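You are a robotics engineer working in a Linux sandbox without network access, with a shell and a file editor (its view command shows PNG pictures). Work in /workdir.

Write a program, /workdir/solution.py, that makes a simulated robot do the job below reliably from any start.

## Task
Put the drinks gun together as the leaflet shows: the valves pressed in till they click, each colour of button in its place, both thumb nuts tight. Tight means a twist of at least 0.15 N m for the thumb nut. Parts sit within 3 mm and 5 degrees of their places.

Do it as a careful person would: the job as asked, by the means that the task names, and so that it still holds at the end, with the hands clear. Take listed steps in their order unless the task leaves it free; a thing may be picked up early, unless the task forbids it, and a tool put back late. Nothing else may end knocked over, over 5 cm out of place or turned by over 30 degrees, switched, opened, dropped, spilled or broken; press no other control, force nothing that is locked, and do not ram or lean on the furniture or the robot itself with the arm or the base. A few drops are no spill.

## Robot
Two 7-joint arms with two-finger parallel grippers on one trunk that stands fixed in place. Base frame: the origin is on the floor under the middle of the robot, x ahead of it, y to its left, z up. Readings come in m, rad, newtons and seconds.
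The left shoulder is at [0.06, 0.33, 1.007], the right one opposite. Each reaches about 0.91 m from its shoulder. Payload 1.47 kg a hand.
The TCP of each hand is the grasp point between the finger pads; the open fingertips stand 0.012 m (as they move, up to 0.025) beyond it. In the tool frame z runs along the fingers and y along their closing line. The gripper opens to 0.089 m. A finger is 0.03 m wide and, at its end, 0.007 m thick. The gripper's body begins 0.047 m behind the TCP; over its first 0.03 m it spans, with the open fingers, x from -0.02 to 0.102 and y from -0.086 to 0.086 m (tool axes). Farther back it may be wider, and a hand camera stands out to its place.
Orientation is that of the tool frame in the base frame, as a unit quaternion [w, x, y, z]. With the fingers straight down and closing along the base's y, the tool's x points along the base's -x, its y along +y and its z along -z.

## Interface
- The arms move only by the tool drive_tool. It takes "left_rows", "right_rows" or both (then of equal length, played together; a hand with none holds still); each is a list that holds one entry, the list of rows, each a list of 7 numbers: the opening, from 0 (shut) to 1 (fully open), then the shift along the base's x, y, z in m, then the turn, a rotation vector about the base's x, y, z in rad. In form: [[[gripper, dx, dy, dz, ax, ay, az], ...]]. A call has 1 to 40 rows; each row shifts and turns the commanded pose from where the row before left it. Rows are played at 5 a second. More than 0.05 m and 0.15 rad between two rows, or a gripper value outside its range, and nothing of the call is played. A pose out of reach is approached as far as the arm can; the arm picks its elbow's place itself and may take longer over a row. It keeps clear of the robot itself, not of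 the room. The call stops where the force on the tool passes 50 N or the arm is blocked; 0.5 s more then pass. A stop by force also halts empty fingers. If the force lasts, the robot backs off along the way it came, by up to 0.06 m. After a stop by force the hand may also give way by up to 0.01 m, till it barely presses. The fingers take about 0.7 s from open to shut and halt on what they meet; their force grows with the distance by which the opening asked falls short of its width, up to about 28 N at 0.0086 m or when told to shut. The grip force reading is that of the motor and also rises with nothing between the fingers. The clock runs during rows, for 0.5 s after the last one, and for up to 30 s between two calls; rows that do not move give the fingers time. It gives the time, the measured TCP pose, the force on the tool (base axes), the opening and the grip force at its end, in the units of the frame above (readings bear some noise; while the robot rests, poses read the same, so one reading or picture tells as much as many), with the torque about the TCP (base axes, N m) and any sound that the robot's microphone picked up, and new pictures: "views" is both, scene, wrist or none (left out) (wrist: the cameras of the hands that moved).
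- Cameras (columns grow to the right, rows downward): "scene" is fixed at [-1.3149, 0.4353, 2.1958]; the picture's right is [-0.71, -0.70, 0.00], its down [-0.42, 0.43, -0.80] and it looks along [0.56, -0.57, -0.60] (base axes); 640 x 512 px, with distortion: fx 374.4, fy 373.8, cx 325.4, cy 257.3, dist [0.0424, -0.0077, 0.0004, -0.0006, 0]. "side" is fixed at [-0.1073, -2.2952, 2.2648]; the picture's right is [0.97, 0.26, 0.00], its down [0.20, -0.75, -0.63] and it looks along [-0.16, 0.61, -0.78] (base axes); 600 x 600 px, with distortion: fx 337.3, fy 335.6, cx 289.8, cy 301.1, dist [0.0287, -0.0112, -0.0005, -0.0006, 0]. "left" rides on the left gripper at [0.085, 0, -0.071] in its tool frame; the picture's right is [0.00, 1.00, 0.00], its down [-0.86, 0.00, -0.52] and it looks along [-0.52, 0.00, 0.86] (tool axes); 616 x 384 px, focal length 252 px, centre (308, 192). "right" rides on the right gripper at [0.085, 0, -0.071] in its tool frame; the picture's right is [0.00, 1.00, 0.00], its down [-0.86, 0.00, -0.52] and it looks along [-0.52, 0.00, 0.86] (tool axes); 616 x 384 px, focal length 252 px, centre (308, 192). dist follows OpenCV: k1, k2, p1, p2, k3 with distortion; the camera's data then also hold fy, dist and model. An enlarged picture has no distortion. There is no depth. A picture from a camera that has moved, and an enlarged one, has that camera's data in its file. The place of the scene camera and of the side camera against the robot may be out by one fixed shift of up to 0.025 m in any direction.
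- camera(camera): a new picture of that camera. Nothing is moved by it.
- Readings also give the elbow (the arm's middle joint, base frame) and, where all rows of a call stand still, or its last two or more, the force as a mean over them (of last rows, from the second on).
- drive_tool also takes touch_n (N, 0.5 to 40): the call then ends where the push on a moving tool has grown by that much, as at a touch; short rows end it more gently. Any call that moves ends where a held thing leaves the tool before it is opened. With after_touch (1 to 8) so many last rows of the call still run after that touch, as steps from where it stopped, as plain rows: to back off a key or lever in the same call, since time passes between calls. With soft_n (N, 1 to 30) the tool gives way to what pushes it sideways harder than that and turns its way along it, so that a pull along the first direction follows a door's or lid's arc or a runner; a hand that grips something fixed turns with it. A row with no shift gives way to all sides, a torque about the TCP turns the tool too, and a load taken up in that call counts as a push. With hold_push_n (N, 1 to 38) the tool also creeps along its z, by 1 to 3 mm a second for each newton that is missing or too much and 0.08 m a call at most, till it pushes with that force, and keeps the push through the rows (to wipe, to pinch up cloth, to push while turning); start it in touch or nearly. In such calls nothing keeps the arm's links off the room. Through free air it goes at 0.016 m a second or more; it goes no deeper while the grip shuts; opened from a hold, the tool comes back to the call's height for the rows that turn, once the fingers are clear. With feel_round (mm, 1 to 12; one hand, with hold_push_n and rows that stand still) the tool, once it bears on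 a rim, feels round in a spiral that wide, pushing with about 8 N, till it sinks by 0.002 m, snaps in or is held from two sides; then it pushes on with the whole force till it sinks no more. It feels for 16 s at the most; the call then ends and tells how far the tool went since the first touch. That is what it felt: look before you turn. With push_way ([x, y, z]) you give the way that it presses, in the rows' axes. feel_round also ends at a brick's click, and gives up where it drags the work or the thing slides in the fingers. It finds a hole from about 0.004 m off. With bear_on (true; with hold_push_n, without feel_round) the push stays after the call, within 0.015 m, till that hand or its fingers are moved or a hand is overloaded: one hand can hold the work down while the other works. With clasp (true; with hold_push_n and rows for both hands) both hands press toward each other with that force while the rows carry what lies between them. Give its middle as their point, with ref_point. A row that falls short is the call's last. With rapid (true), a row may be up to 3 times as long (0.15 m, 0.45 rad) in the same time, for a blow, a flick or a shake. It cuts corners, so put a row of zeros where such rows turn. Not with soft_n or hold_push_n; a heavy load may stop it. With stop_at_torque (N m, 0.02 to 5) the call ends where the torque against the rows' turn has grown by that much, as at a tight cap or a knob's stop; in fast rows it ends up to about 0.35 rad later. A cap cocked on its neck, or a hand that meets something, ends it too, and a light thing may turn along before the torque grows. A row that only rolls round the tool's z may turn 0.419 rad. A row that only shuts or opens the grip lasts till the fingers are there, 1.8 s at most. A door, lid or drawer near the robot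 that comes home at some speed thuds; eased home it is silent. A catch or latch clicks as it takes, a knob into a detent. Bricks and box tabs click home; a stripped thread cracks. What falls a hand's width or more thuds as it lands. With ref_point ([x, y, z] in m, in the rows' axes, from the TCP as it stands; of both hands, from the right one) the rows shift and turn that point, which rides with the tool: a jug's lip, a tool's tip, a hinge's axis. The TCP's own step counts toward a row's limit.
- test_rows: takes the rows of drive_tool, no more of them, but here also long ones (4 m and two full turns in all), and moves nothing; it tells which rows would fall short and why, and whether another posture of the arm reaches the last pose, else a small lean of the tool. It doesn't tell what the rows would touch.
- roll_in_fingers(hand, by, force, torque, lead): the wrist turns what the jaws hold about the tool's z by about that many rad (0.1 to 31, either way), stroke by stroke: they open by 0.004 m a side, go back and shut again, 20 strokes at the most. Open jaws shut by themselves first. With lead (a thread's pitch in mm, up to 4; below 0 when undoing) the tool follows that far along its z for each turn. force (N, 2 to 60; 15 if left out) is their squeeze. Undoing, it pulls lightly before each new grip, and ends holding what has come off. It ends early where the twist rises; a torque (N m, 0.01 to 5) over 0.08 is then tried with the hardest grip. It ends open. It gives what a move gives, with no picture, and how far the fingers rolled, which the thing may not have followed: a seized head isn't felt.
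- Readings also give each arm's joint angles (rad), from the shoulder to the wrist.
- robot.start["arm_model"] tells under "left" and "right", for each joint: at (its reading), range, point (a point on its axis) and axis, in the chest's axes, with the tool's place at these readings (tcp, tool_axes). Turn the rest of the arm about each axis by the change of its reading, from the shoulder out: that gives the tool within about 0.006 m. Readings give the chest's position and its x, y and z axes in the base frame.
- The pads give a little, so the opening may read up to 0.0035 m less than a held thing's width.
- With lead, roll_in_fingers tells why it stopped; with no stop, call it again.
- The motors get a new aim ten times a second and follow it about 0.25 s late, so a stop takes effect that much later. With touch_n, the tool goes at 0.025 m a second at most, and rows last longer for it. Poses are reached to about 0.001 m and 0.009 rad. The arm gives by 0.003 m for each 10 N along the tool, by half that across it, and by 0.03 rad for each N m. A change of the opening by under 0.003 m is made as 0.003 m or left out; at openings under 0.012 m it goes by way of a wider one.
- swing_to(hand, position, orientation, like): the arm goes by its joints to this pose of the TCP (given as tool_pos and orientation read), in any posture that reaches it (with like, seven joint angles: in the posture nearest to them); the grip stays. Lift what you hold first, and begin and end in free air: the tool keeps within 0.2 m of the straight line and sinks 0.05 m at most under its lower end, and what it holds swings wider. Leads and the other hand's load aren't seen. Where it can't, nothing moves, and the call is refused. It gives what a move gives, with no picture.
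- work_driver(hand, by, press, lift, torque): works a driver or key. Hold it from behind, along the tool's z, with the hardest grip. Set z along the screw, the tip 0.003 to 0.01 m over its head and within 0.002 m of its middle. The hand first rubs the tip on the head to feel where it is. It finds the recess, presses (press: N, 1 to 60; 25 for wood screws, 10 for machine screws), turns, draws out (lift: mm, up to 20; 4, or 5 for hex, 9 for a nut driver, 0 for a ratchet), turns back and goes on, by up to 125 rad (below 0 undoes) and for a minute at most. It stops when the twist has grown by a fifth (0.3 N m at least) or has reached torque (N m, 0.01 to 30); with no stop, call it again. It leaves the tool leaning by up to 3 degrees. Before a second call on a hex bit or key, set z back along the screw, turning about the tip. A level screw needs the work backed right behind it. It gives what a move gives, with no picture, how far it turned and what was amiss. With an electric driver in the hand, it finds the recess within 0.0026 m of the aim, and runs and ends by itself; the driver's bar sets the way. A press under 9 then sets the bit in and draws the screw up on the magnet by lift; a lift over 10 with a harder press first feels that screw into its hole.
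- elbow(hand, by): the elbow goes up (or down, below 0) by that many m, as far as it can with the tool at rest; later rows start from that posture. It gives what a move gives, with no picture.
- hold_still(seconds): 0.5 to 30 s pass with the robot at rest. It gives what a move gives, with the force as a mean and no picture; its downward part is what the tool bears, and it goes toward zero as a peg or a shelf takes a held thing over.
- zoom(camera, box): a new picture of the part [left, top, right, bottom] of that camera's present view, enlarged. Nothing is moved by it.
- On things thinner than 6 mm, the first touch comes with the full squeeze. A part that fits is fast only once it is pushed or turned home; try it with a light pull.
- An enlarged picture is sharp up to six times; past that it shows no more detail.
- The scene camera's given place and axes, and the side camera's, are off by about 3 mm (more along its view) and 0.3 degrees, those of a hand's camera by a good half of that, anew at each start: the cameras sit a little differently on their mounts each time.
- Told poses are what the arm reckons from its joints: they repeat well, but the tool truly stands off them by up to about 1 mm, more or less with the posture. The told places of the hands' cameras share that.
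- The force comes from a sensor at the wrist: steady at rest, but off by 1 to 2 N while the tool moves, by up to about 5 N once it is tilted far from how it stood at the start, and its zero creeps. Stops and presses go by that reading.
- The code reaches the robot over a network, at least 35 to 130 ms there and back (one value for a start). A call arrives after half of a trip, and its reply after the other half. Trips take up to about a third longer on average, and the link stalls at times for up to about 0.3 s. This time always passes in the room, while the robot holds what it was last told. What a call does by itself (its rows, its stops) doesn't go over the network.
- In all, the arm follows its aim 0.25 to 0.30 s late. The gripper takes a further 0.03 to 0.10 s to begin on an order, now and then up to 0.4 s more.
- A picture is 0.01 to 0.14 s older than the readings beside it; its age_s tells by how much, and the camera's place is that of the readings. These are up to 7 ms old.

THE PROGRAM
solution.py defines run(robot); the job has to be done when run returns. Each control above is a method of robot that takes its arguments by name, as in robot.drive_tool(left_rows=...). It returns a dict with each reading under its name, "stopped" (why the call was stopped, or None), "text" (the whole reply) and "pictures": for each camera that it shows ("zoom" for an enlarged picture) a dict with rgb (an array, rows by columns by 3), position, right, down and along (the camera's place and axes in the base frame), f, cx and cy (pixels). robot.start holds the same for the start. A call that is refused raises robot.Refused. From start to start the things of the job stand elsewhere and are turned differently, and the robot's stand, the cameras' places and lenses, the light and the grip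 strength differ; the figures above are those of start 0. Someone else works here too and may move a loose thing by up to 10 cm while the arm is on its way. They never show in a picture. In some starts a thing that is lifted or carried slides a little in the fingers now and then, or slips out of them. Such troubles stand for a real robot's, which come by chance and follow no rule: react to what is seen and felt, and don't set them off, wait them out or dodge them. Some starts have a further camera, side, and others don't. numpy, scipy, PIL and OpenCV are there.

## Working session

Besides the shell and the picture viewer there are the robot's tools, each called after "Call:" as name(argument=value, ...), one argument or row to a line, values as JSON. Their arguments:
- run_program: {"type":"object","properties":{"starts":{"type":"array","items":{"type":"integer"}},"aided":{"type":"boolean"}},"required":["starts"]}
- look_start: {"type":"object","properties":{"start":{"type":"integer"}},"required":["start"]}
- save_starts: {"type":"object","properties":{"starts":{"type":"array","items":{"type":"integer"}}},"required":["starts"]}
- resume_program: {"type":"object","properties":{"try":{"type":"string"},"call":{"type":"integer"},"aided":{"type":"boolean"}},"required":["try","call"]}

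Start 0 reads:
clock: 0.0
left_tool_pos: [0.3561, 0.1637, 1.1021]
left_orientation: [0.0, 0.0, 1.0, -0.001]
left_contact_force: [0.0, 0.0, 0.0]
left_moment: [0.0, 0.0, 0.0]
left_opening: 0.0887
left_gripper_force: 0.0
left_joint angles: [1.21, -0.548, -0.501, 2.084, -0.251, 1.548, -2.363]
left_elbow: [0.044, 0.445, 1.281]
right_tool_pos: [0.3736, -0.117, 1.0968]
right_orientation: [0.0, 0.0, 1.0, 0.0]
right_contact_force: [0.0, 0.0, 0.0]
right_moment: [0.0, 0.0, 0.0]
right_opening: 0.0887
right_gripper_force: 0.1
right_joint angles: [0.972, -0.349, -0.304, 2.002, -0.103, 1.477, -2.445]
right_elbow: [0.0431, -0.3829, 1.2989]
chest position: [0.0001, 0.0002, 1.0071]
chest axes: [[1.0, -0.0004, 0.0], [0.0004, 1.0, 0.0], [0.0, 0.0, 1.0]]
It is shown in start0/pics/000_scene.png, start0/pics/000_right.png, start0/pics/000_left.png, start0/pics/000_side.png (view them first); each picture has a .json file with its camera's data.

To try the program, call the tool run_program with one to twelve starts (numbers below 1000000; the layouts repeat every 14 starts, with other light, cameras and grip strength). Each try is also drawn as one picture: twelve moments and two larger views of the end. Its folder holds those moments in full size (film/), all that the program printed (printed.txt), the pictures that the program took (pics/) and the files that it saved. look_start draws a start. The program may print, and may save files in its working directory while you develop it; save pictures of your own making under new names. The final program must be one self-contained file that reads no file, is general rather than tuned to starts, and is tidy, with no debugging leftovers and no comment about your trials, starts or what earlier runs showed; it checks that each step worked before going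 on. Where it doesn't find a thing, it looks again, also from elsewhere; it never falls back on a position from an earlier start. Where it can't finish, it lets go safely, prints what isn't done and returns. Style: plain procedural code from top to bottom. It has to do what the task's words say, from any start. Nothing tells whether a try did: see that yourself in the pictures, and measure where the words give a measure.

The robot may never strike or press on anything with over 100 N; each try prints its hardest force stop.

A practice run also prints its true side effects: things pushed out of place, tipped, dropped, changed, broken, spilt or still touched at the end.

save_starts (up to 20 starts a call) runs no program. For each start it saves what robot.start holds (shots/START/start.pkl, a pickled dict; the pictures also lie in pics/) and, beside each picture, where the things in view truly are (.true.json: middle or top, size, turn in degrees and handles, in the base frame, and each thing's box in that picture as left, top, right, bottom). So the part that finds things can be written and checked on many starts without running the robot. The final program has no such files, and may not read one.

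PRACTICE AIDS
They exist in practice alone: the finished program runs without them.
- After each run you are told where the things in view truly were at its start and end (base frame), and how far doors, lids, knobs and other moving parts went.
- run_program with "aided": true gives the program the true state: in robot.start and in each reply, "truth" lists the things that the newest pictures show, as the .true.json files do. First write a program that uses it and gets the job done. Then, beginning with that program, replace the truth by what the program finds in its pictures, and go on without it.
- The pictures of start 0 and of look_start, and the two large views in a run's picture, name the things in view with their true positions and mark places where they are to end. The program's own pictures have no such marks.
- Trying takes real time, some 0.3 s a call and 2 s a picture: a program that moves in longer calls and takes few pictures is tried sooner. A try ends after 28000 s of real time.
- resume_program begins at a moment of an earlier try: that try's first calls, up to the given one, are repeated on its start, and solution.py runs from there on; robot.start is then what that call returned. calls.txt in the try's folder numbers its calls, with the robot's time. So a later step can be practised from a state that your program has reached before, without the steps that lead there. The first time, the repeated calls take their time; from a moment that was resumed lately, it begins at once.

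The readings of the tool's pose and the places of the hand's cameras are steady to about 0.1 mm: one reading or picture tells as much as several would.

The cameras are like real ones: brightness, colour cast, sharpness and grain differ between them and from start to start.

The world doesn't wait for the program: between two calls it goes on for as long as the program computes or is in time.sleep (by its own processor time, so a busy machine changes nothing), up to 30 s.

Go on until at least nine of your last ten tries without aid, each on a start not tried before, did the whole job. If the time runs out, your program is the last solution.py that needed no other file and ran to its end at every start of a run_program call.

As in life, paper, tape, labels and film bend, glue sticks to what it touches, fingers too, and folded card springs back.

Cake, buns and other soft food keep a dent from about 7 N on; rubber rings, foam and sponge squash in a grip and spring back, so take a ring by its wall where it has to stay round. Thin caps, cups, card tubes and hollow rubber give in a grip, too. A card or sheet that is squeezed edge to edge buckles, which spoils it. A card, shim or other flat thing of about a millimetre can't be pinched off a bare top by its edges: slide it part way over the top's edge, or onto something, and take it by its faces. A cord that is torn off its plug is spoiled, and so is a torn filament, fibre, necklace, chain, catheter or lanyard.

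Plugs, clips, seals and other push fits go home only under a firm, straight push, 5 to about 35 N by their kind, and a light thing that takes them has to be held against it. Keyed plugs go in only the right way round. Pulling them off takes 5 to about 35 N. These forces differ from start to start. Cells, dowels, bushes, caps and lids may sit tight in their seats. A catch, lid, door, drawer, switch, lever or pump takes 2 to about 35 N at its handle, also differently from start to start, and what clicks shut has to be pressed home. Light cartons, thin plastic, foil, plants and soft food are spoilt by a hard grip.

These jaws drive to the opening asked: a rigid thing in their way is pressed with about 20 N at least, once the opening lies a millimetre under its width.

```bash
cd /workdir; ls -laR . | head -50; cat start0/pics/*.json; nproc; free -g; python3 -c "import cv2, scipy, numpy; print(cv2.__version__, scipy.__version__, numpy.__version__)"
```

```text
.:
total 16
drwxr-xr-x  4 agent agent 4096 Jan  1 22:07 .
drwxr-xr-x 22 root  root  4096 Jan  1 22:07 ..
drwxr-xr-x  2 agent agent 4096 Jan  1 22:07 pics
drwxr-xr-x  3 agent agent 4096 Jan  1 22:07 start0

./pics:
total 8
drwxr-xr-x 2 agent agent 4096 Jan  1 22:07 .
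drwxr-xr-x 4 agent agent 4096 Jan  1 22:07 ..

./start0:
total 12
drwxr-xr-x 3 agent agent 4096 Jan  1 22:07 .
drwxr-xr-x 4 agent agent 4096 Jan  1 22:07 ..
drwxr-xr-x 2 agent agent 4096 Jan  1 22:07 pics

./start0/pics:
total 1668
drwxr-xr-x 2 agent agent   4096 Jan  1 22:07 .
drwxr-xr-x 3 agent agent   4096 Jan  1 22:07 ..
-rw-r--r-- 1 agent agent    196 Jan  1  1970 000_left.json
-rw-r--r-- 1 agent agent 339143 Jan  1  1970 000_left.png
-rw-r--r-- 1 agent agent    198 Jan  1  1970 000_right.json
-rw-r--r-- 1 agent agent 371253 Jan  1  1970 000_right.png
-rw-r--r-- 1 agent agent    277 Jan  1  1970 000_scene.json
-rw-r--r-- 1 agent agent 439039 Jan  1  1970 000_scene.png
-rw-r--r-- 1 agent agent    279 Jan  1  1970 000_side.json
-rw-r--r-- 1 agent agent 525566 Jan  1  1970 000_side.png
{"position": [0.272, 0.1641, 1.1729], "right": [-0.0004, 1.0, -0.0016], "down": [0.8563, 0.0011, 0.5164], "along": [0.5164, -0.0011, -0.8563], "f": 251.8, "cx": 308.0, "cy": 192.0, "age_s": 0.019}{"position": [0.2868, -0.1158, 1.1669], "right": [0.0008, 1.0, -0.0001], "down": [0.8563, -0.0006, 0.5164], "along": [0.5164, -0.0005, -0.8563], "f": 251.8, "cx": 308.0, "cy": 192.0, "age_s": 0.045}{"position": [-1.3149, 0.4353, 2.1958], "right": [-0.7125, -0.7017, 0.0], "down": [-0.42, 0.4265, -0.8011], "along": [0.5621, -0.5708, -0.5986], "f": 374.4, "cx": 325.4, "cy": 257.3, "fy": 373.8, "dist": [0.0424, -0.0077, 0.0004, -0.0006, 0], "model": "radial", "age_s": 0.107}{"position": [-0.1073, -2.2952, 2.2648], "right": [0.9659, 0.2591, 0.0], "down": [0.2011, -0.7497, -0.6305], "along": [-0.1633, 0.6089, -0.7762], "f": 337.3, "cx": 289.8, "cy": 301.1, "fy": 335.6, "dist": [0.0287, -0.0112, -0.0005, -0.0006, 0], "model": "radial", "age_s": 0.108}2
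               total        used        free      shared  buff/cache   available
Mem:               3           0           3           0           0           3
Swap:              0           0           0
4.12.0 1.16.1 2.3.5
```

View /workdir/start0/pics/000_scene.png

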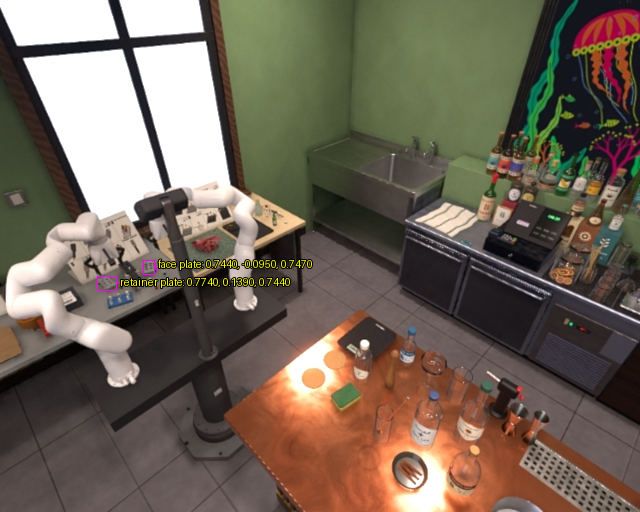

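View /workdir/start0/pics/000_right.png

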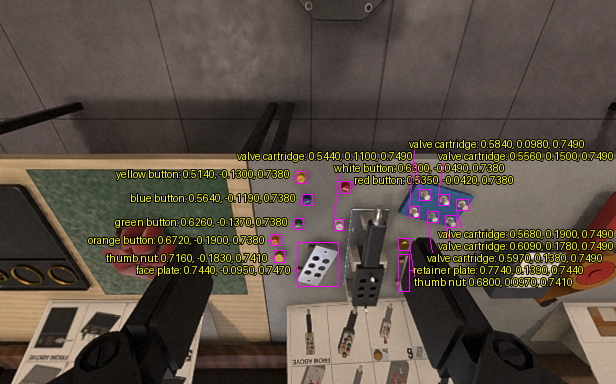

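View /workdir/start0/pics/000_left.png

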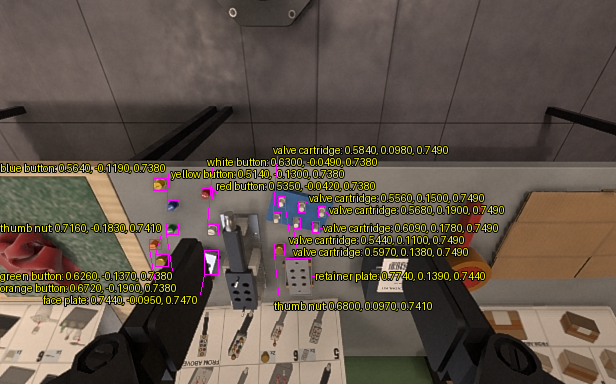

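View /workdir/start0/pics/000_side.png

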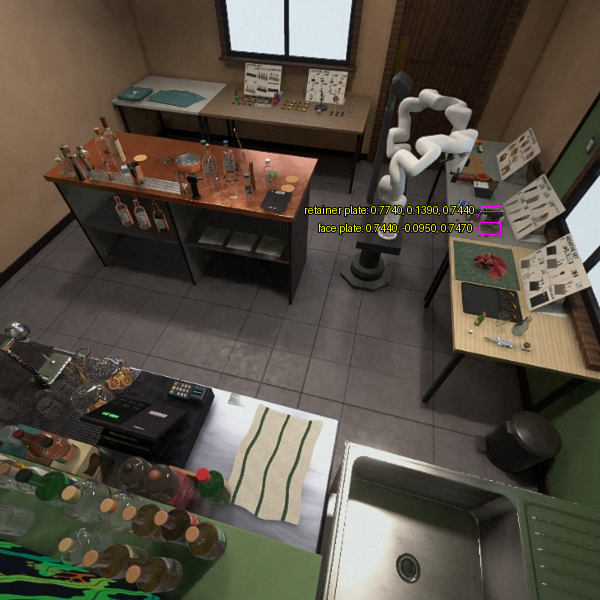

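Call:
save_starts(
  starts=[0,1,2,3,4,5,6,7,8,9,10,11,12,13],
)

```text
shots/0: start.pkl, pics/000_scene.true.json, pics/000_right.true.json, pics/000_left.true.json, pics/000_side.true.json
shots/1: start.pkl, pics/000_scene.true.json, pics/000_right.true.json, pics/000_left.true.json, pics/000_side.true.json
shots/2: start.pkl, pics/000_scene.true.json, pics/000_right.true.json, pics/000_left.true.json, pics/000_side.true.json
shots/3: start.pkl, pics/000_scene.true.json, pics/000_right.true.json, pics/000_left.true.json, pics/000_side.true.json
shots/4: start.pkl, pics/000_scene.true.json, pics/000_right.true.json, pics/000_left.true.json, pics/000_side.true.json
shots/5: start.pkl, pics/000_scene.true.json, pics/000_right.true.json, pics/000_left.true.json, pics/000_side.true.json
shots/6: start.pkl, pics/000_scene.true.json, pics/000_right.true.json, pics/000_left.true.json, pics/000_side.true.json
shots/7: start.pkl, pics/000_scene.true.json, pics/000_right.true.json, pics/000_left.true.json, pics/000_side.true.json
shots/8: start.pkl, pics/000_scene.true.json, pics/000_right.true.json, pics/000_left.true.json, pics/000_side.true.json
shots/9: start.pkl, pics/000_scene.true.json, pics/000_right.true.json, pics/000_left.true.json, pics/000_side.true.json
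shots/10: start.pkl, pics/000_scene.true.json, pics/000_right.true.json, pics/000_left.true.json, pics/000_side.true.json
shots/11: start.pkl, pics/000_scene.true.json, pics/000_right.true.json, pics/000_left.true.json, pics/000_side.true.json
shots/12: start.pkl, pics/000_scene.true.json, pics/000_right.true.json, pics/000_left.true.json, pics/000_side.true.json
shots/13: start.pkl, pics/000_scene.true.json, pics/000_right.true.json, pics/000_left.true.json, pics/000_side.true.json
```

```bash
cd /workdir; ls shots/0 shots/0/pics; cat shots/0/pics/000_right.true.json; echo; python3 -c "
import pickle
d=pickle.load(open('shots/0/start.pkl','rb'))
for k,v in d.items():
    if k=='pictures':
        for c,p in v.items(): print(c,{a:(b if a!='rgb' else b.shape) for a,b in p.items()})
    else: print(k,':',v)
"
```

```text
shots/0:
pics
start.pkl

shots/0/pics:
000_left.json
000_left.png
000_left.true.json
000_right.json
000_right.png
000_right.true.json
000_scene.json
000_scene.png
000_scene.true.json
000_side.json
000_side.png
000_side.true.json
{"time_s": 0.0, "things": [{"name": "red button", "centre": [0.535, -0.042, 0.738], "size": [0.019, 0.018, 0.017], "yaw": -108.0, "tilt": 0, "foot_top_z": [0.73, 0.747], "box": [340, 181, 350, 193]}, {"name": "yellow button", "centre": [0.514, -0.13, 0.738], "size": [0.019, 0.018, 0.017], "yaw": -64.0, "tilt": 0, "foot_top_z": [0.73, 0.747], "box": [296, 171, 306, 183]}, {"name": "green button", "centre": [0.626, -0.137, 0.738], "size": [0.019, 0.018, 0.017], "yaw": -82.0, "tilt": 0, "foot_top_z": [0.73, 0.747], "box": [294, 218, 303, 229]}, {"name": "orange button", "centre": [0.672, -0.19, 0.738], "size": [0.019, 0.018, 0.017], "yaw": -81.0, "tilt": 0, "foot_top_z": [0.73, 0.747], "box": [271, 234, 280, 245]}, {"name": "white button",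 "centre": [0.63, -0.049, 0.738], "size": [0.019, 0.018, 0.017], "yaw": -108.0, "tilt": 0, "foot_top_z": [0.73, 0.747], "box": [334, 219, 343, 230]}, {"name": "blue button", "centre": [0.564, -0.119, 0.738], "size": [0.019, 0.018, 0.017], "yaw": -62.0, "tilt": 0, "foot_top_z": [0.73, 0.747], "box": [302, 194, 312, 205]}, {"name": "retainer plate", "centre": [0.774, 0.139, 0.744], "size": [0.054, 0.124, 0.005], "yaw": -87.0, "tilt": 0, "foot_top_z": [0.742, 0.747], "box": [398, 254, 409, 291]}, {"name": "face plate", "centre": [0.744, -0.095, 0.747], "size": [0.054, 0.124, 0.01], "yaw": -112.0, "tilt": 0, "foot_top_z": [0.742, 0.752], "box": [297, 242, 338, 286]}, {"name": "valve cartridge", "centre": [0.568, 0.19, 0.749], "size": [0.014, 0.014, 0.031], "yaw": -107.0, "tilt": 0, "foot_top_z": [0.734, 0.765], "box": [456, 199, 468, 210]}, {"name": "valve cartridge", "centre": [0.556, 0.15, 0.749], "size": [0.014, 0.014, 0.031], "yaw": -107.0, "tilt": 0, "foot_top_z": [0.734, 0.765], "box": [438, 194, 449, 205]}, {"name": "valve cartridge", "centre": [0.544, 0.11, 0.749], "size": [0.014, 0.014, 0.031], "yaw": -107.0, "tilt": 0, "foot_top_z": [0.734, 0.765], "box": [419, 189, 430, 200]}, {"name": "valve cartridge", "centre": [0.609, 0.178, 0.749], "size": [0.014, 0.014, 0.031], "yaw": -107.0, "tilt": 0, "foot_top_z": [0.734, 0.765], "box": [445, 215, 456, 227]}, {"name": "valve cartridge", "centre": [0.597, 0.138, 0.749], "size": [0.014, 0.014, 0.031], "yaw": -107.0, "tilt": 0, "foot_top_z": [0.734, 0.765], "box": [427, 211, 438, 222]}, {"name": "valve cartridge", "centre": [0.584, 0.098, 0.749], "size": [0.014, 0.014, 0.031], "yaw": -107.0, "tilt": 0, "foot_top_z": [0.734, 0.765], "box": [409, 206, 419, 217]}, {"name": "thumb nut", "centre": [0.68, 0.097, 0.741], "size": [0.023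, 0.023, 0.022], "yaw": -66.0, "tilt": 0, "foot_top_z": [0.73, 0.752], "box": [398, 238, 410, 250]}, {"name": "thumb nut", "centre": [0.716, -0.183, 0.741], "size": [0.023, 0.023, 0.022], "yaw": -116.0, "tilt": 0, "foot_top_z": [0.73, 0.752], "box": [274, 250, 284, 262]}]}
stopped : None
text : clock: 0.0
left_tool_pos: [0.3561, 0.1637, 1.1021]
left_orientation: [0.0, 0.0, 1.0, -0.001]
left_contact_force: [0.0, 0.0, 0.0]
left_moment: [0.0, 0.0, 0.0]
left_opening: 0.0887
left_gripper_force: 0.0
left_joint angles: [1.21, -0.548, -0.501, 2.084, -0.251, 1.548, -2.363]
left_elbow: [0.044, 0.445, 1.281]
right_tool_pos: [0.3736, -0.117, 1.0968]
right_orientation: [0.0, 0.0, 1.0, 0.0]
right_contact_force: [0.0, 0.0, 0.0]
right_moment: [0.0, 0.0, 0.0]
right_opening: 0.0887
right_gripper_force: 0.1
right_joint angles: [0.972, -0.349, -0.304, 2.002, -0.103, 1.477, -2.445]
right_elbow: [0.0431, -0.3829, 1.2989]
chest position: [0.0001, 0.0002, 1.0071]
chest axes: [[1.0, -0.0004, 0.0], [0.0004, 1.0, 0.0], [0.0, 0.0, 1.0]]
clock : 0.0
left_tool_pos : [0.3561, 0.1637, 1.1021]
left_orientation : [0.0, 0.0, 1.0, -0.001]
left_contact_force : [0.0, 0.0, 0.0]
left_moment : [0.0, 0.0, 0.0]
left_opening : 0.0887
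left_gripper_force : 0.0
left_joint angles : [1.21, -0.548, -0.501, 2.084, -0.251, 1.548, -2.363]
left_elbow : [0.044, 0.445, 1.281]
right_tool_pos : [0.3736, -0.117, 1.0968]
right_orientation : [0.0, 0.0, 1.0, 0.0]
right_contact_force : [0.0, 0.0, 0.0]
right_moment : [0.0, 0.0, 0.0]
right_opening : 0.0887
right_gripper_force : 0.1
right_joint angles : [0.972, -0.349, -0.304, 2.002, -0.103, 1.477, -2.445]
right_elbow : [0.0431, -0.3829, 1.2989]
chest position : [0.0001, 0.0002, 1.0071]
chest axes : [[1.0, -0.0004, 0.0], [0.0004, 1.0, 0.0], [0.0, 0.0, 1.0]]
scene {'position': array([-1.3149,  0.4353,  2.1958]), 'right': array([-0.7125, -0.7017,  0.    ]), 'down': array([-0.42  ,  0.4265, -0.8011]), 'along': array([ 0.5621, -0.5708, -0.5986]), 'f': 374.4, 'cx': 325.4, 'cy': 257.3, 'fy': 373.8, 'dist': array([ 0.0424, -0.0077,  0.0004, -0.0006,  0.    ]), 'model': 'radial', 'age_s': 0.107, 'rgb': (512, 640, 3)}
right {'position': array([ 0.2868, -0.1158,  1.1669]), 'right': array([ 8.e-04,  1.e+00, -1.e-04]), 'down': array([ 8.563e-01, -6.000e-04,  5.164e-01]), 'along': array([ 5.164e-01, -5.000e-04, -8.563e-01]), 'f': 251.8, 'cx': 308.0, 'cy': 192.0, 'age_s': 0.045, 'rgb': (384, 616, 3)}
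left {'position': array([0.272 , 0.1641, 1.1729]), 'right': array([-4.0e-04,  1.0e+00, -1.6e-03]), 'down': array([0.8563, 0.0011, 0.5164]), 'along': array([ 0.5164, -0.0011, -0.8563]), 'f': 251.8, 'cx': 308.0, 'cy': 192.0, 'age_s': 0.019, 'rgb': (384, 616, 3)}
side {'position': array([-0.1073, -2.2952,  2.2648]), 'right': array([0.9659, 0.2591, 0.    ]), 'down': array([ 0.2011, -0.7497, -0.6305]), 'along': array([-0.1633,  0.6089, -0.7762]), 'f': 337.3, 'cx': 289.8, 'cy': 301.1, 'fy': 335.6, 'dist': array([ 0.0287, -0.0112, -0.0005, -0.0006,  0.    ]), 'model': 'radial', 'age_s': 0.108, 'rgb': (600, 600, 3)}
arm_model : {'left': {'at': [1.20934, -0.54873, -0.50056, 2.0848, -0.25203, 1.54881, -2.36265], 'range': [[-3.05433, 3.05433], [-2.02458, 2.05949], [-3.05433, 3.05433], [-0.05236, 3.15905], [-3.05433, 3.05433], [-1.65806, 3.10669], [-3.05433, 3.05433]], 'point': [[0.06, 0.33, 0.0], [0.06, 0.33, 0.0], [0.0059, 0.473, 0.25], [0.0434, 0.4451, 0.274], [0.302, 0.2175, 0.3419], [0.302, 0.2175, 0.3419], [0.3562, 0.164, 0.2449]], 'axis': [[0.0, 0.0, -1.0], [0.9354, 0.3536, 0.0], [0.1845, -0.4879, -0.8532], [0.6758, 0.6932, -0.2503], [-0.7121, 0.7018, 0.0209], [0.7019, 0.7123, -0.0011], [0.0, 0.0015, 1.0]], 'slides': [False, False, False, False, False, False, False], 'tcp': [0.3562, 0.1638, 0.0951], 'tool_axes': [[-1.0, -0.0009, 0.0], [-0.0009, 1.0, -0.0015], [0.0, -0.0015, -1.0]]}, 'right': {'at': [0.97302, -0.34959, -0.30369, 2.00119, -0.10332, 1.47602, -2.44521], 'range': [[-3.05433, 3.05433], [-2.02458, 2.05949], [-3.05433, 3.05433], [-0.05236, 3.15905], [-3.05433, 3.05433], [-1.65806, 3.10669], [-3.05433, 3.05433]], 'point': [[0.06, -0.33, 0.0], [0.06, -0.33, 0.0], [0.0035, -0.413, 0.2753], [0.043, -0.3829, 0.2924], [0.3153, -0.1656, 0.3367], [0.3153, -0.1656, 0.3367], [0.3736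, -0.1169, 0.2396]], 'axis': [[0.0, 0.0, 1.0], [-0.8266, 0.5628, 0.0], [-0.1928, -0.2832, 0.9395], [-0.6306, 0.7694, 0.1025], [0.7637, 0.6386, -0.0949], [-0.6415, 0.7672, -0.0002], [-0.0001, -0.0003, -1.0]], 'slides': [False, False, False, False, False, False, False], 'tcp': [0.3736, -0.1169, 0.0898], 'tool_axes': [[-1.0, -0.0001, 0.0001], [-0.0001, 1.0, -0.0003], [-0.0001, -0.0003, -1.0]]}}
```

```bash
cd /workdir; python3 -c "
import pickle, json, numpy as np, cv2
ims=[]
for s in range(14):
    d=pickle.load(open(f'shots/{s}/start.pkl','rb'))
    print(s, d['left_tool_pos'], d['right_tool_pos'], d['chest position'], list(d['pictures'].keys()), [ (round(p['f'],1),p['rgb'].shape) for p in d['pictures'].values()])
    th={}
    for c in ['left','right']:
        for t in json.load(open(f'shots/{s}/pics/000_{c}.true.json'))['things']:
            th[(t['name'],tuple(t['centre']))]=t
    for k in sorted(th): print('    ',k,th[k]['yaw'], th[k]['size'])
    ims.append(np.hstack([d['pictures']['right']['rgb'],d['pictures']['left']['rgb']]))
for i in range(0,14,4):
    cv2.imwrite(f'pics/ov{i}.png',np.vstack(ims[i:i+4])[:,:,::-1])
"
```

```text
0 [0.3561, 0.1637, 1.1021] [0.3736, -0.117, 1.0968] [0.0001, 0.0002, 1.0071] ['scene', 'right', 'left', 'side'] [(374.4, (512, 640, 3)), (251.8, (384, 616, 3)), (251.8, (384, 616, 3)), (337.3, (600, 600, 3))]
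     ('blue button', (0.564, -0.119, 0.738)) -62.0 [0.019, 0.018, 0.017]
     ('face plate', (0.744, -0.095, 0.747)) -112.0 [0.054, 0.124, 0.01]
     ('green button', (0.626, -0.137, 0.738)) -82.0 [0.019, 0.018, 0.017]
     ('orange button', (0.672, -0.19, 0.738)) -81.0 [0.019, 0.018, 0.017]
     ('red button', (0.535, -0.042, 0.738)) -108.0 [0.019, 0.018, 0.017]
     ('retainer plate', (0.774, 0.139, 0.744)) -87.0 [0.054, 0.124, 0.005]
     ('thumb nut', (0.68, 0.097, 0.741)) -66.0 [0.023, 0.023, 0.022]
     ('thumb nut', (0.716, -0.183, 0.741)) -116.0 [0.023, 0.023, 0.022]
     ('valve cartridge', (0.544, 0.11, 0.749)) -107.0 [0.014, 0.014, 0.031]
     ('valve cartridge', (0.556, 0.15, 0.749)) -107.0 [0.014, 0.014, 0.031]
     ('valve cartridge', (0.568, 0.19, 0.749)) -107.0 [0.014, 0.014, 0.031]
     ('valve cartridge', (0.584, 0.098, 0.749)) -107.0 [0.014, 0.014, 0.031]
     ('valve cartridge', (0.597, 0.138, 0.749)) -107.0 [0.014, 0.014, 0.031]
     ('valve cartridge', (0.609, 0.178, 0.749)) -107.0 [0.014, 0.014, 0.031]
     ('white button', (0.63, -0.049, 0.738)) -108.0 [0.019, 0.018, 0.017]
     ('yellow button', (0.514, -0.13, 0.738)) -64.0 [0.019, 0.018, 0.017]
1 [0.4378, 0.1528, 1.0417] [0.4267, -0.1794, 1.0449] [-0.0001, -0.0002, 1.0069] ['scene', 'right', 'left', 'side'] [(450.1, (512, 640, 3)), (251.8, (384, 616, 3)), (251.8, (384, 616, 3)), (500.8, (600, 600, 3))]
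     ('blue button', (0.564, -0.144, 0.738)) -98.0 [0.019, 0.018, 0.017]
     ('face plate', (0.734, -0.084, 0.747)) -90.0 [0.054, 0.124, 0.01]
     ('green button', (0.517, -0.002, 0.738)) -107.0 [0.019, 0.018, 0.017]
     ('orange button', (0.578, -0.195, 0.738)) -115.0 [0.019, 0.018, 0.017]
     ('red button', (0.705, -0.169, 0.738)) -97.0 [0.019, 0.018, 0.017]
     ('retainer plate', (0.688, 0.116, 0.744)) -80.0 [0.054, 0.124, 0.005]
     ('thumb nut', (0.78, -0.159, 0.741)) -109.0 [0.023, 0.023, 0.022]
     ('thumb nut', (0.791, 0.103, 0.741)) -96.0 [0.023, 0.023, 0.022]
     ('valve cartridge', (0.532, 0.104, 0.749)) -97.0 [0.014, 0.014, 0.031]
     ('valve cartridge', (0.537, 0.145, 0.749)) -97.0 [0.014, 0.014, 0.031]
     ('valve cartridge', (0.542, 0.187, 0.749)) -97.0 [0.014, 0.014, 0.031]
     ('valve cartridge', (0.574, 0.099, 0.749)) -97.0 [0.014, 0.014, 0.031]
     ('valve cartridge', (0.579, 0.141, 0.749)) -97.0 [0.014, 0.014, 0.031]
     ('valve cartridge', (0.583, 0.182, 0.749)) -97.0 [0.014, 0.014, 0.031]
     ('white button', (0.619, -0.088, 0.738)) -60.0 [0.019, 0.018, 0.017]
     ('yellow button', (0.527, -0.107, 0.738)) -92.0 [0.019, 0.018, 0.017]
2 [0.359, 0.1564, 1.123] [0.4412, -0.1392, 1.0622] [-0.0, -0.0001, 1.0071] ['scene', 'right', 'left', 'side'] [(291.2, (512, 640, 3)), (251.8, (384, 616, 3)), (251.8, (384, 616, 3)), (382.4, (600, 600, 3))]
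     ('blue button', (0.697, -0.11, 0.738)) -84.0 [0.019, 0.018, 0.017]
     ('face plate', (0.792, -0.116, 0.747)) -91.0 [0.054, 0.124, 0.01]
     ('green button', (0.606, -0.048, 0.738)) -119.0 [0.019, 0.018, 0.017]
     ('orange button', (0.554, -0.078, 0.738)) -68.0 [0.019, 0.018, 0.017]
     ('red button', (0.649, -0.148, 0.738)) -98.0 [0.019, 0.018, 0.017]
     ('retainer plate', (0.719, 0.118, 0.744)) -88.0 [0.054, 0.124, 0.005]
     ('thumb nut', (0.685, 0.235, 0.741)) -69.0 [0.023, 0.023, 0.022]
     ('thumb nut', (0.811, -0.186, 0.741)) -57.0 [0.023, 0.023, 0.022]
     ('valve cartridge', (0.528, 0.203, 0.749)) -63.0 [0.014, 0.014, 0.031]
     ('valve cartridge', (0.547, 0.166, 0.749)) -63.0 [0.014, 0.014, 0.031]
     ('valve cartridge', (0.565, 0.222, 0.749)) -63.0 [0.014, 0.014, 0.031]
     ('valve cartridge', (0.566, 0.129, 0.749)) -63.0 [0.014, 0.014, 0.031]
     ('valve cartridge', (0.584, 0.185, 0.749)) -63.0 [0.014, 0.014, 0.031]
     ('valve cartridge', (0.603, 0.148, 0.749)) -63.0 [0.014, 0.014, 0.031]
     ('white button', (0.638, -0.108, 0.738)) -73.0 [0.019, 0.018, 0.017]
     ('yellow button', (0.566, -0.196, 0.738)) -73.0 [0.019, 0.018, 0.017]
3 [0.4129, 0.2091, 1.0948] [0.3602, -0.1536, 1.0896] [0.0001, -0.0, 1.0072] ['scene', 'right', 'left', 'side'] [(379.3, (512, 640, 3)), (251.8, (384, 616, 3)), (251.8, (384, 616, 3)), (395.4, (600, 600, 3))]
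     ('blue button', (0.601, -0.137, 0.738)) -106.0 [0.019, 0.018, 0.017]
     ('face plate', (0.772, -0.093, 0.747)) -98.0 [0.054, 0.124, 0.01]
     ('green button', (0.653, -0.144, 0.738)) -87.0 [0.019, 0.018, 0.017]
     ('orange button', (0.55, -0.12, 0.738)) -106.0 [0.019, 0.018, 0.017]
     ('red button', (0.583, -0.043, 0.738)) -66.0 [0.019, 0.018, 0.017]
     ('retainer plate', (0.783, 0.126, 0.744)) -82.0 [0.054, 0.124, 0.005]
     ('thumb nut', (0.7, -0.177, 0.741)) -79.0 [0.023, 0.023, 0.022]
     ('thumb nut', (0.77, 0.232, 0.741)) -78.0 [0.023, 0.023, 0.022]
     ('valve cartridge', (0.626, 0.238, 0.749)) -88.0 [0.014, 0.014, 0.031]
     ('valve cartridge', (0.628, 0.196, 0.749)) -88.0 [0.014, 0.014, 0.031]
     ('valve cartridge', (0.629, 0.154, 0.749)) -88.0 [0.014, 0.014, 0.031]
     ('valve cartridge', (0.668, 0.239, 0.749)) -88.0 [0.014, 0.014, 0.031]
     ('valve cartridge', (0.67, 0.198, 0.749)) -88.0 [0.014, 0.014, 0.031]
     ('valve cartridge', (0.671, 0.156, 0.749)) -88.0 [0.014, 0.014, 0.031]
     ('white button', (0.673, -0.041, 0.738)) -73.0 [0.019, 0.018, 0.017]
     ('yellow button', (0.51, -0.148, 0.738)) -100.0 [0.019, 0.018, 0.017]
4 [0.403, 0.2281, 1.066] [0.3619, -0.1492, 1.114] [0.0001, 0.0001, 1.007] ['scene', 'right', 'left', 'side'] [(402.3, (512, 640, 3)), (251.8, (384, 616, 3)), (251.8, (384, 616, 3)), (382.5, (600, 600, 3))]
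     ('blue button', (0.655, -0.174, 0.738)) -74.0 [0.019, 0.018, 0.017]
     ('face plate', (0.782, -0.103, 0.747)) -74.0 [0.054, 0.124, 0.01]
     ('green button', (0.683, -0.07, 0.738)) -80.0 [0.019, 0.018, 0.017]
     ('orange button', (0.526, -0.086, 0.738)) -100.0 [0.019, 0.018, 0.017]
     ('red button', (0.675, -0.129, 0.738)) -101.0 [0.019, 0.018, 0.017]
     ('retainer plate', (0.755, 0.132, 0.744)) -87.0 [0.054, 0.124, 0.005]
     ('thumb nut', (0.748, 0.214, 0.741)) -94.0 [0.023, 0.023, 0.022]
     ('thumb nut', (0.77, -0.194, 0.741)) -82.0 [0.023, 0.023, 0.022]
     ('valve cartridge', (0.592, 0.214, 0.749)) -85.0 [0.014, 0.014, 0.031]
     ('valve cartridge', (0.595, 0.172, 0.749)) -85.0 [0.014, 0.014, 0.031]
     ('valve cartridge', (0.598, 0.13, 0.749)) -85.0 [0.014, 0.014, 0.031]
     ('valve cartridge', (0.633, 0.217, 0.749)) -85.0 [0.014, 0.014, 0.031]
     ('valve cartridge', (0.637, 0.175, 0.749)) -85.0 [0.014, 0.014, 0.031]
     ('valve cartridge', (0.64, 0.133, 0.749)) -85.0 [0.014, 0.014, 0.031]
     ('white button', (0.625, -0.057, 0.738)) -117.0 [0.019, 0.018, 0.017]
     ('yellow button', (0.591, -0.173, 0.738)) -111.0 [0.019, 0.018, 0.017]
5 [0.4051, 0.2238, 1.0996] [0.4377, -0.1507, 1.0309] [0.0, 0.0001, 1.007] ['scene', 'right', 'left', 'side'] [(503.4, (512, 640, 3)), (251.8, (384, 616, 3)), (251.8, (384, 616, 3)), (627.9, (600, 600, 3))]
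     ('blue button', (0.7, -0.04, 0.738)) -95.0 [0.019, 0.018, 0.017]
     ('face plate', (0.746, -0.113, 0.747)) -90.0 [0.054, 0.124, 0.01]
     ('green button', (0.589, -0.084, 0.738)) -102.0 [0.019, 0.018, 0.017]
     ('orange button', (0.524, -0.146, 0.738)) -122.0 [0.019, 0.018, 0.017]
     ('red button', (0.539, -0.062, 0.738)) -67.0 [0.019, 0.018, 0.017]
     ('retainer plate', (0.718, 0.123, 0.744)) -103.0 [0.054, 0.124, 0.005]
     ('thumb nut', (0.705, -0.186, 0.741)) -100.0 [0.023, 0.023, 0.022]
     ('thumb nut', (0.749, 0.207, 0.741)) -89.0 [0.023, 0.023, 0.022]
     ('valve cartridge', (0.551, 0.116, 0.749)) -102.0 [0.014, 0.014, 0.031]
     ('valve cartridge', (0.56, 0.158, 0.749)) -102.0 [0.014, 0.014, 0.031]
     ('valve cartridge', (0.569, 0.199, 0.749)) -102.0 [0.014, 0.014, 0.031]
     ('valve cartridge', (0.592, 0.108, 0.749)) -102.0 [0.014, 0.014, 0.031]
     ('valve cartridge', (0.601, 0.149, 0.749)) -102.0 [0.014, 0.014, 0.031]
     ('valve cartridge', (0.61, 0.19, 0.749)) -102.0 [0.014, 0.014, 0.031]
     ('white button', (0.651, -0.094, 0.738)) -73.0 [0.019, 0.018, 0.017]
     ('yellow button', (0.656, -0.143, 0.738)) -73.0 [0.019, 0.018, 0.017]
6 [0.4359, 0.1557, 1.0494] [0.3488, -0.179, 1.1106] [-0.0002, 0.0, 1.007] ['scene', 'right', 'left', 'side'] [(368.8, (512, 640, 3)), (251.8, (384, 616, 3)), (251.8, (384, 616, 3)), (323.4, (600, 600, 3))]
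     ('blue button', (0.578, -0.131, 0.738)) -92.0 [0.019, 0.018, 0.017]
     ('face plate', (0.759, -0.097, 0.747)) -89.0 [0.054, 0.124, 0.01]
     ('green button', (0.586, -0.093, 0.738)) -77.0 [0.019, 0.018, 0.017]
     ('orange button', (0.632, -0.189, 0.738)) -69.0 [0.019, 0.018, 0.017]
     ('red button', (0.54, -0.076, 0.738)) -81.0 [0.019, 0.018, 0.017]
     ('retainer plate', (0.694, 0.118, 0.744)) -75.0 [0.054, 0.124, 0.005]
     ('thumb nut', (0.665, 0.206, 0.741)) -120.0 [0.023, 0.023, 0.022]
     ('thumb nut', (0.756, -0.167, 0.741)) -109.0 [0.023, 0.023, 0.022]
     ('valve cartridge', (0.522, 0.196, 0.749)) -81.0 [0.014, 0.014, 0.031]
     ('valve cartridge', (0.528, 0.155, 0.749)) -81.0 [0.014, 0.014, 0.031]
     ('valve cartridge', (0.535, 0.113, 0.749)) -81.0 [0.014, 0.014, 0.031]
     ('valve cartridge', (0.563, 0.203, 0.749)) -81.0 [0.014, 0.014, 0.031]
     ('valve cartridge', (0.57, 0.162, 0.749)) -81.0 [0.014, 0.014, 0.031]
     ('valve cartridge', (0.577, 0.12, 0.749)) -81.0 [0.014, 0.014, 0.031]
     ('white button', (0.652, -0.096, 0.738)) -73.0 [0.019, 0.018, 0.017]
     ('yellow button', (0.562, -0.189, 0.738)) -56.0 [0.019, 0.018, 0.017]
7 [0.4283, 0.1746, 1.0323] [0.4099, -0.2158, 1.0597] [0.0001, -0.0001, 1.0071] ['scene', 'right', 'left', 'side'] [(385.1, (512, 640, 3)), (251.8, (384, 616, 3)), (251.8, (384, 616, 3)), (374.8, (600, 600, 3))]
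     ('blue button', (0.62, -0.191, 0.738)) -101.0 [0.019, 0.018, 0.017]
     ('face plate', (0.742, -0.1, 0.747)) -101.0 [0.054, 0.124, 0.01]
     ('green button', (0.583, -0.056, 0.738)) -95.0 [0.019, 0.018, 0.017]
     ('orange button', (0.754, -0.199, 0.738)) -108.0 [0.019, 0.018, 0.017]
     ('red button', (0.637, -0.132, 0.738)) -81.0 [0.019, 0.018, 0.017]
     ('retainer plate', (0.777, 0.129, 0.744)) -87.0 [0.054, 0.124, 0.005]
     ('thumb nut', (0.66, 0.091, 0.741)) -124.0 [0.023, 0.023, 0.022]
     ('thumb nut', (0.703, -0.185, 0.741)) -124.0 [0.023, 0.023, 0.022]
     ('valve cartridge', (0.618, 0.167, 0.749)) -90.0 [0.014, 0.014, 0.031]
     ('valve cartridge', (0.618, 0.209, 0.749)) -90.0 [0.014, 0.014, 0.031]
     ('valve cartridge', (0.618, 0.251, 0.749)) -90.0 [0.014, 0.014, 0.031]
     ('valve cartridge', (0.66, 0.167, 0.749)) -90.0 [0.014, 0.014, 0.031]
     ('valve cartridge', (0.66, 0.209, 0.749)) -90.0 [0.014, 0.014, 0.031]
     ('valve cartridge', (0.66, 0.251, 0.749)) -90.0 [0.014, 0.014, 0.031]
     ('white button', (0.633, -0.068, 0.738)) -96.0 [0.019, 0.018, 0.017]
     ('yellow button', (0.549, -0.162, 0.738)) -79.0 [0.019, 0.018, 0.017]
8 [0.3715, 0.1242, 1.0766] [0.4334, -0.1621, 1.0339] [-0.0, 0.0001, 1.0072] ['scene', 'right', 'left', 'side'] [(433.1, (512, 640, 3)), (251.8, (384, 616, 3)), (251.8, (384, 616, 3)), (332.3, (600, 600, 3))]
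     ('blue button', (0.641, -0.102, 0.738)) -97.0 [0.019, 0.018, 0.017]
     ('face plate', (0.778, -0.088, 0.747)) -74.0 [0.054, 0.124, 0.01]
     ('green button', (0.668, -0.146, 0.738)) -92.0 [0.019, 0.018, 0.017]
     ('orange button', (0.607, -0.175, 0.738)) -98.0 [0.019, 0.018, 0.017]
     ('red button', (0.689, -0.184, 0.738)) -68.0 [0.019, 0.018, 0.017]
     ('retainer plate', (0.761, 0.114, 0.744)) -78.0 [0.054, 0.124, 0.005]
     ('thumb nut', (0.711, 0.193, 0.741)) -101.0 [0.023, 0.023, 0.022]
     ('thumb nut', (0.729, -0.162, 0.741)) -92.0 [0.023, 0.023, 0.022]
     ('valve cartridge', (0.577, 0.226, 0.749)) -75.0 [0.014, 0.014, 0.031]
     ('valve cartridge', (0.588, 0.185, 0.749)) -75.0 [0.014, 0.014, 0.031]
     ('valve cartridge', (0.599, 0.145, 0.749)) -75.0 [0.014, 0.014, 0.031]
     ('valve cartridge', (0.618, 0.237, 0.749)) -75.0 [0.014, 0.014, 0.031]
     ('valve cartridge', (0.629, 0.196, 0.749)) -75.0 [0.014, 0.014, 0.031]
     ('valve cartridge', (0.64, 0.156, 0.749)) -75.0 [0.014, 0.014, 0.031]
     ('white button', (0.631, -0.053, 0.738)) -95.0 [0.019, 0.018, 0.017]
     ('yellow button', (0.543, -0.092, 0.738)) -108.0 [0.019, 0.018, 0.017]
9 [0.431, 0.1687, 1.0303] [0.3514, -0.1724, 1.106] [-0.0001, 0.0, 1.0069] ['scene', 'right', 'left', 'side'] [(274.0, (512, 640, 3)), (251.8, (384, 616, 3)), (251.8, (384, 616, 3)), (427.2, (600, 600, 3))]
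     ('blue button', (0.583, -0.085, 0.738)) -94.0 [0.019, 0.018, 0.017]
     ('face plate', (0.754, -0.097, 0.747)) -85.0 [0.054, 0.124, 0.01]
     ('green button', (0.534, -0.077, 0.738)) -86.0 [0.019, 0.018, 0.017]
     ('orange button', (0.615, -0.189, 0.738)) -101.0 [0.019, 0.018, 0.017]
     ('red button', (0.649, -0.137, 0.738)) -91.0 [0.019, 0.018, 0.017]
     ('retainer plate', (0.766, 0.135, 0.744)) -101.0 [0.054, 0.124, 0.005]
     ('thumb nut', (0.686, -0.188, 0.741)) -81.0 [0.023, 0.023, 0.022]
     ('thumb nut', (0.758, 0.213, 0.741)) -121.0 [0.023, 0.023, 0.022]
     ('valve cartridge', (0.579, 0.131, 0.749)) -115.0 [0.014, 0.014, 0.031]
     ('valve cartridge', (0.597, 0.169, 0.749)) -115.0 [0.014, 0.014, 0.031]
     ('valve cartridge', (0.614, 0.207, 0.749)) -115.0 [0.014, 0.014, 0.031]
     ('valve cartridge', (0.617, 0.114, 0.749)) -115.0 [0.014, 0.014, 0.031]
     ('valve cartridge', (0.635, 0.152, 0.749)) -115.0 [0.014, 0.014, 0.031]
     ('valve cartridge', (0.652, 0.19, 0.749)) -115.0 [0.014, 0.014, 0.031]
     ('white button', (0.623, -0.059, 0.738)) -113.0 [0.019, 0.018, 0.017]
     ('yellow button', (0.547, -0.164, 0.738)) -112.0 [0.019, 0.018, 0.017]
10 [0.4192, 0.1958, 1.0268] [0.4099, -0.214, 1.0499] [0.0, 0.0, 1.007] ['scene', 'right', 'left', 'side'] [(449.2, (512, 640, 3)), (251.8, (384, 616, 3)), (251.8, (384, 616, 3)), (308.1, (600, 600, 3))]
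     ('blue button', (0.677, -0.201, 0.738)) -90.0 [0.019, 0.018, 0.017]
     ('face plate', (0.759, -0.088, 0.747)) -101.0 [0.054, 0.124, 0.01]
     ('green button', (0.602, -0.043, 0.738)) -57.0 [0.019, 0.018, 0.017]
     ('orange button', (0.529, -0.159, 0.738)) -63.0 [0.019, 0.018, 0.017]
     ('red button', (0.636, -0.136, 0.738)) -111.0 [0.019, 0.018, 0.017]
     ('retainer plate', (0.774, 0.114, 0.744)) -92.0 [0.054, 0.124, 0.005]
     ('thumb nut', (0.723, -0.191, 0.741)) -85.0 [0.023, 0.023, 0.022]
     ('thumb nut', (0.767, 0.243, 0.741)) -88.0 [0.023, 0.023, 0.022]
     ('valve cartridge', (0.614, 0.178, 0.749)) -82.0 [0.014, 0.014, 0.031]
     ('valve cartridge', (0.62, 0.137, 0.749)) -82.0 [0.014, 0.014, 0.031]
     ('valve cartridge', (0.626, 0.095, 0.749)) -82.0 [0.014, 0.014, 0.031]
     ('valve cartridge', (0.656, 0.184, 0.749)) -82.0 [0.014, 0.014, 0.031]
     ('valve cartridge', (0.662, 0.143, 0.749)) -82.0 [0.014, 0.014, 0.031]
     ('valve cartridge', (0.668, 0.101, 0.749)) -82.0 [0.014, 0.014, 0.031]
     ('white button', (0.644, -0.076, 0.738)) -103.0 [0.019, 0.018, 0.017]
     ('yellow button', (0.51, -0.053, 0.738)) -83.0 [0.019, 0.018, 0.017]
11 [0.3724, 0.1207, 1.1164] [0.3738, -0.1169, 1.0822] [-0.0001, 0.0001, 1.0069] ['scene', 'right', 'left', 'side'] [(517.9, (512, 640, 3)), (251.8, (384, 616, 3)), (251.8, (384, 616, 3)), (466.5, (600, 600, 3))]
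     ('blue button', (0.586, -0.146, 0.738)) -118.0 [0.019, 0.018, 0.017]
     ('face plate', (0.756, -0.102, 0.747)) -74.0 [0.054, 0.124, 0.01]
     ('green button', (0.518, 0.027, 0.738)) -111.0 [0.019, 0.018, 0.017]
     ('orange button', (0.631, -0.196, 0.738)) -66.0 [0.019, 0.018, 0.017]
     ('red button', (0.552, -0.097, 0.738)) -79.0 [0.019, 0.018, 0.017]
     ('retainer plate', (0.782, 0.118, 0.744)) -77.0 [0.054, 0.124, 0.005]
     ('thumb nut', (0.677, 0.113, 0.741)) -98.0 [0.023, 0.023, 0.022]
     ('thumb nut', (0.725, -0.193, 0.741)) -99.0 [0.023, 0.023, 0.022]
     ('valve cartridge', (0.541, 0.144, 0.749)) -115.0 [0.014, 0.014, 0.031]
     ('valve cartridge', (0.559, 0.182, 0.749)) -115.0 [0.014, 0.014, 0.031]
     ('valve cartridge', (0.577, 0.22, 0.749)) -115.0 [0.014, 0.014, 0.031]
     ('valve cartridge', (0.579, 0.126, 0.749)) -115.0 [0.014, 0.014, 0.031]
     ('valve cartridge', (0.597, 0.164, 0.749)) -115.0 [0.014, 0.014, 0.031]
     ('valve cartridge', (0.615, 0.202, 0.749)) -115.0 [0.014, 0.014, 0.031]
     ('white button', (0.628, -0.053, 0.738)) -95.0 [0.019, 0.018, 0.017]
     ('yellow button', (0.526, -0.17, 0.738)) -94.0 [0.019, 0.018, 0.017]
12 [0.453, 0.2252, 1.0336] [0.3551, -0.1639, 1.0977] [0.0001, 0.0, 1.007] ['scene', 'right', 'left', 'side'] [(263.3, (512, 640, 3)), (251.8, (384, 616, 3)), (251.8, (384, 616, 3)), (354.7, (600, 600, 3))]
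     ('blue button', (0.68, -0.046, 0.738)) -93.0 [0.019, 0.018, 0.017]
     ('face plate', (0.776, -0.107, 0.747)) -76.0 [0.054, 0.124, 0.01]
     ('green button', (0.52, -0.02, 0.738)) -96.0 [0.019, 0.018, 0.017]
     ('orange button', (0.588, -0.19, 0.738)) -110.0 [0.019, 0.018, 0.017]
     ('red button', (0.679, -0.129, 0.738)) -108.0 [0.019, 0.018, 0.017]
     ('retainer plate', (0.755, 0.115, 0.744)) -103.0 [0.054, 0.124, 0.005]
     ('thumb nut', (0.748, 0.217, 0.741)) -57.0 [0.023, 0.023, 0.022]
     ('thumb nut', (0.754, -0.2, 0.741)) -83.0 [0.023, 0.023, 0.022]
     ('valve cartridge', (0.54, 0.222, 0.749)) -79.0 [0.014, 0.014, 0.031]
     ('valve cartridge', (0.548, 0.18, 0.749)) -79.0 [0.014, 0.014, 0.031]
     ('valve cartridge', (0.556, 0.139, 0.749)) -79.0 [0.014, 0.014, 0.031]
     ('valve cartridge', (0.581, 0.23, 0.749)) -79.0 [0.014, 0.014, 0.031]
     ('valve cartridge', (0.589, 0.189, 0.749)) -79.0 [0.014, 0.014, 0.031]
     ('valve cartridge', (0.597, 0.147, 0.749)) -79.0 [0.014, 0.014, 0.031]
     ('white button', (0.61, -0.063, 0.738)) -98.0 [0.019, 0.018, 0.017]
     ('yellow button', (0.54, -0.086, 0.738)) -128.0 [0.019, 0.018, 0.017]
13 [0.3672, 0.4198, 1.0746] [0.3877, 0.0513, 1.0923] [-0.0001, 0.0001, 1.007] ['scene', 'right', 'left', 'side'] [(278.1, (512, 640, 3)), (251.8, (384, 616, 3)), (251.8, (384, 616, 3)), (356.6, (600, 600, 3))]
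     ('blue button', (0.482, 0.324, 0.738)) -56.0 [0.019, 0.018, 0.017]
     ('face plate', (0.618, 0.455, 0.747)) -45.0 [0.054, 0.124, 0.01]
     ('green button', (0.349, 0.376, 0.738)) -61.0 [0.019, 0.018, 0.017]
     ('orange button', (0.541, 0.264, 0.738)) -75.0 [0.019, 0.018, 0.017]
     ('red button', (0.419, 0.322, 0.738)) -83.0 [0.019, 0.018, 0.017]
     ('retainer plate', (0.459, 0.623, 0.744)) -40.0 [0.054, 0.124, 0.005]
     ('thumb nut', (0.299, 0.67, 0.741)) -24.0 [0.023, 0.023, 0.022]
     ('thumb nut', (0.666, 0.389, 0.741)) -40.0 [0.023, 0.023, 0.022]
     ('valve cartridge', (0.266, 0.542, 0.749)) -42.0 [0.014, 0.014, 0.031]
     ('valve cartridge', (0.294, 0.573, 0.749)) -42.0 [0.014, 0.014, 0.031]
     ('valve cartridge', (0.297, 0.514, 0.749)) -42.0 [0.014, 0.014, 0.031]
     ('valve cartridge', (0.325, 0.545, 0.749)) -42.0 [0.014, 0.014, 0.031]
     ('valve cartridge', (0.329, 0.486, 0.749)) -42.0 [0.014, 0.014, 0.031]
     ('valve cartridge', (0.357, 0.517, 0.749)) -42.0 [0.014, 0.014, 0.031]
     ('white button', (0.518, 0.426, 0.738)) -28.0 [0.019, 0.018, 0.017]
     ('yellow button', (0.556, 0.368, 0.738)) -37.0 [0.019, 0.018, 0.017]
```

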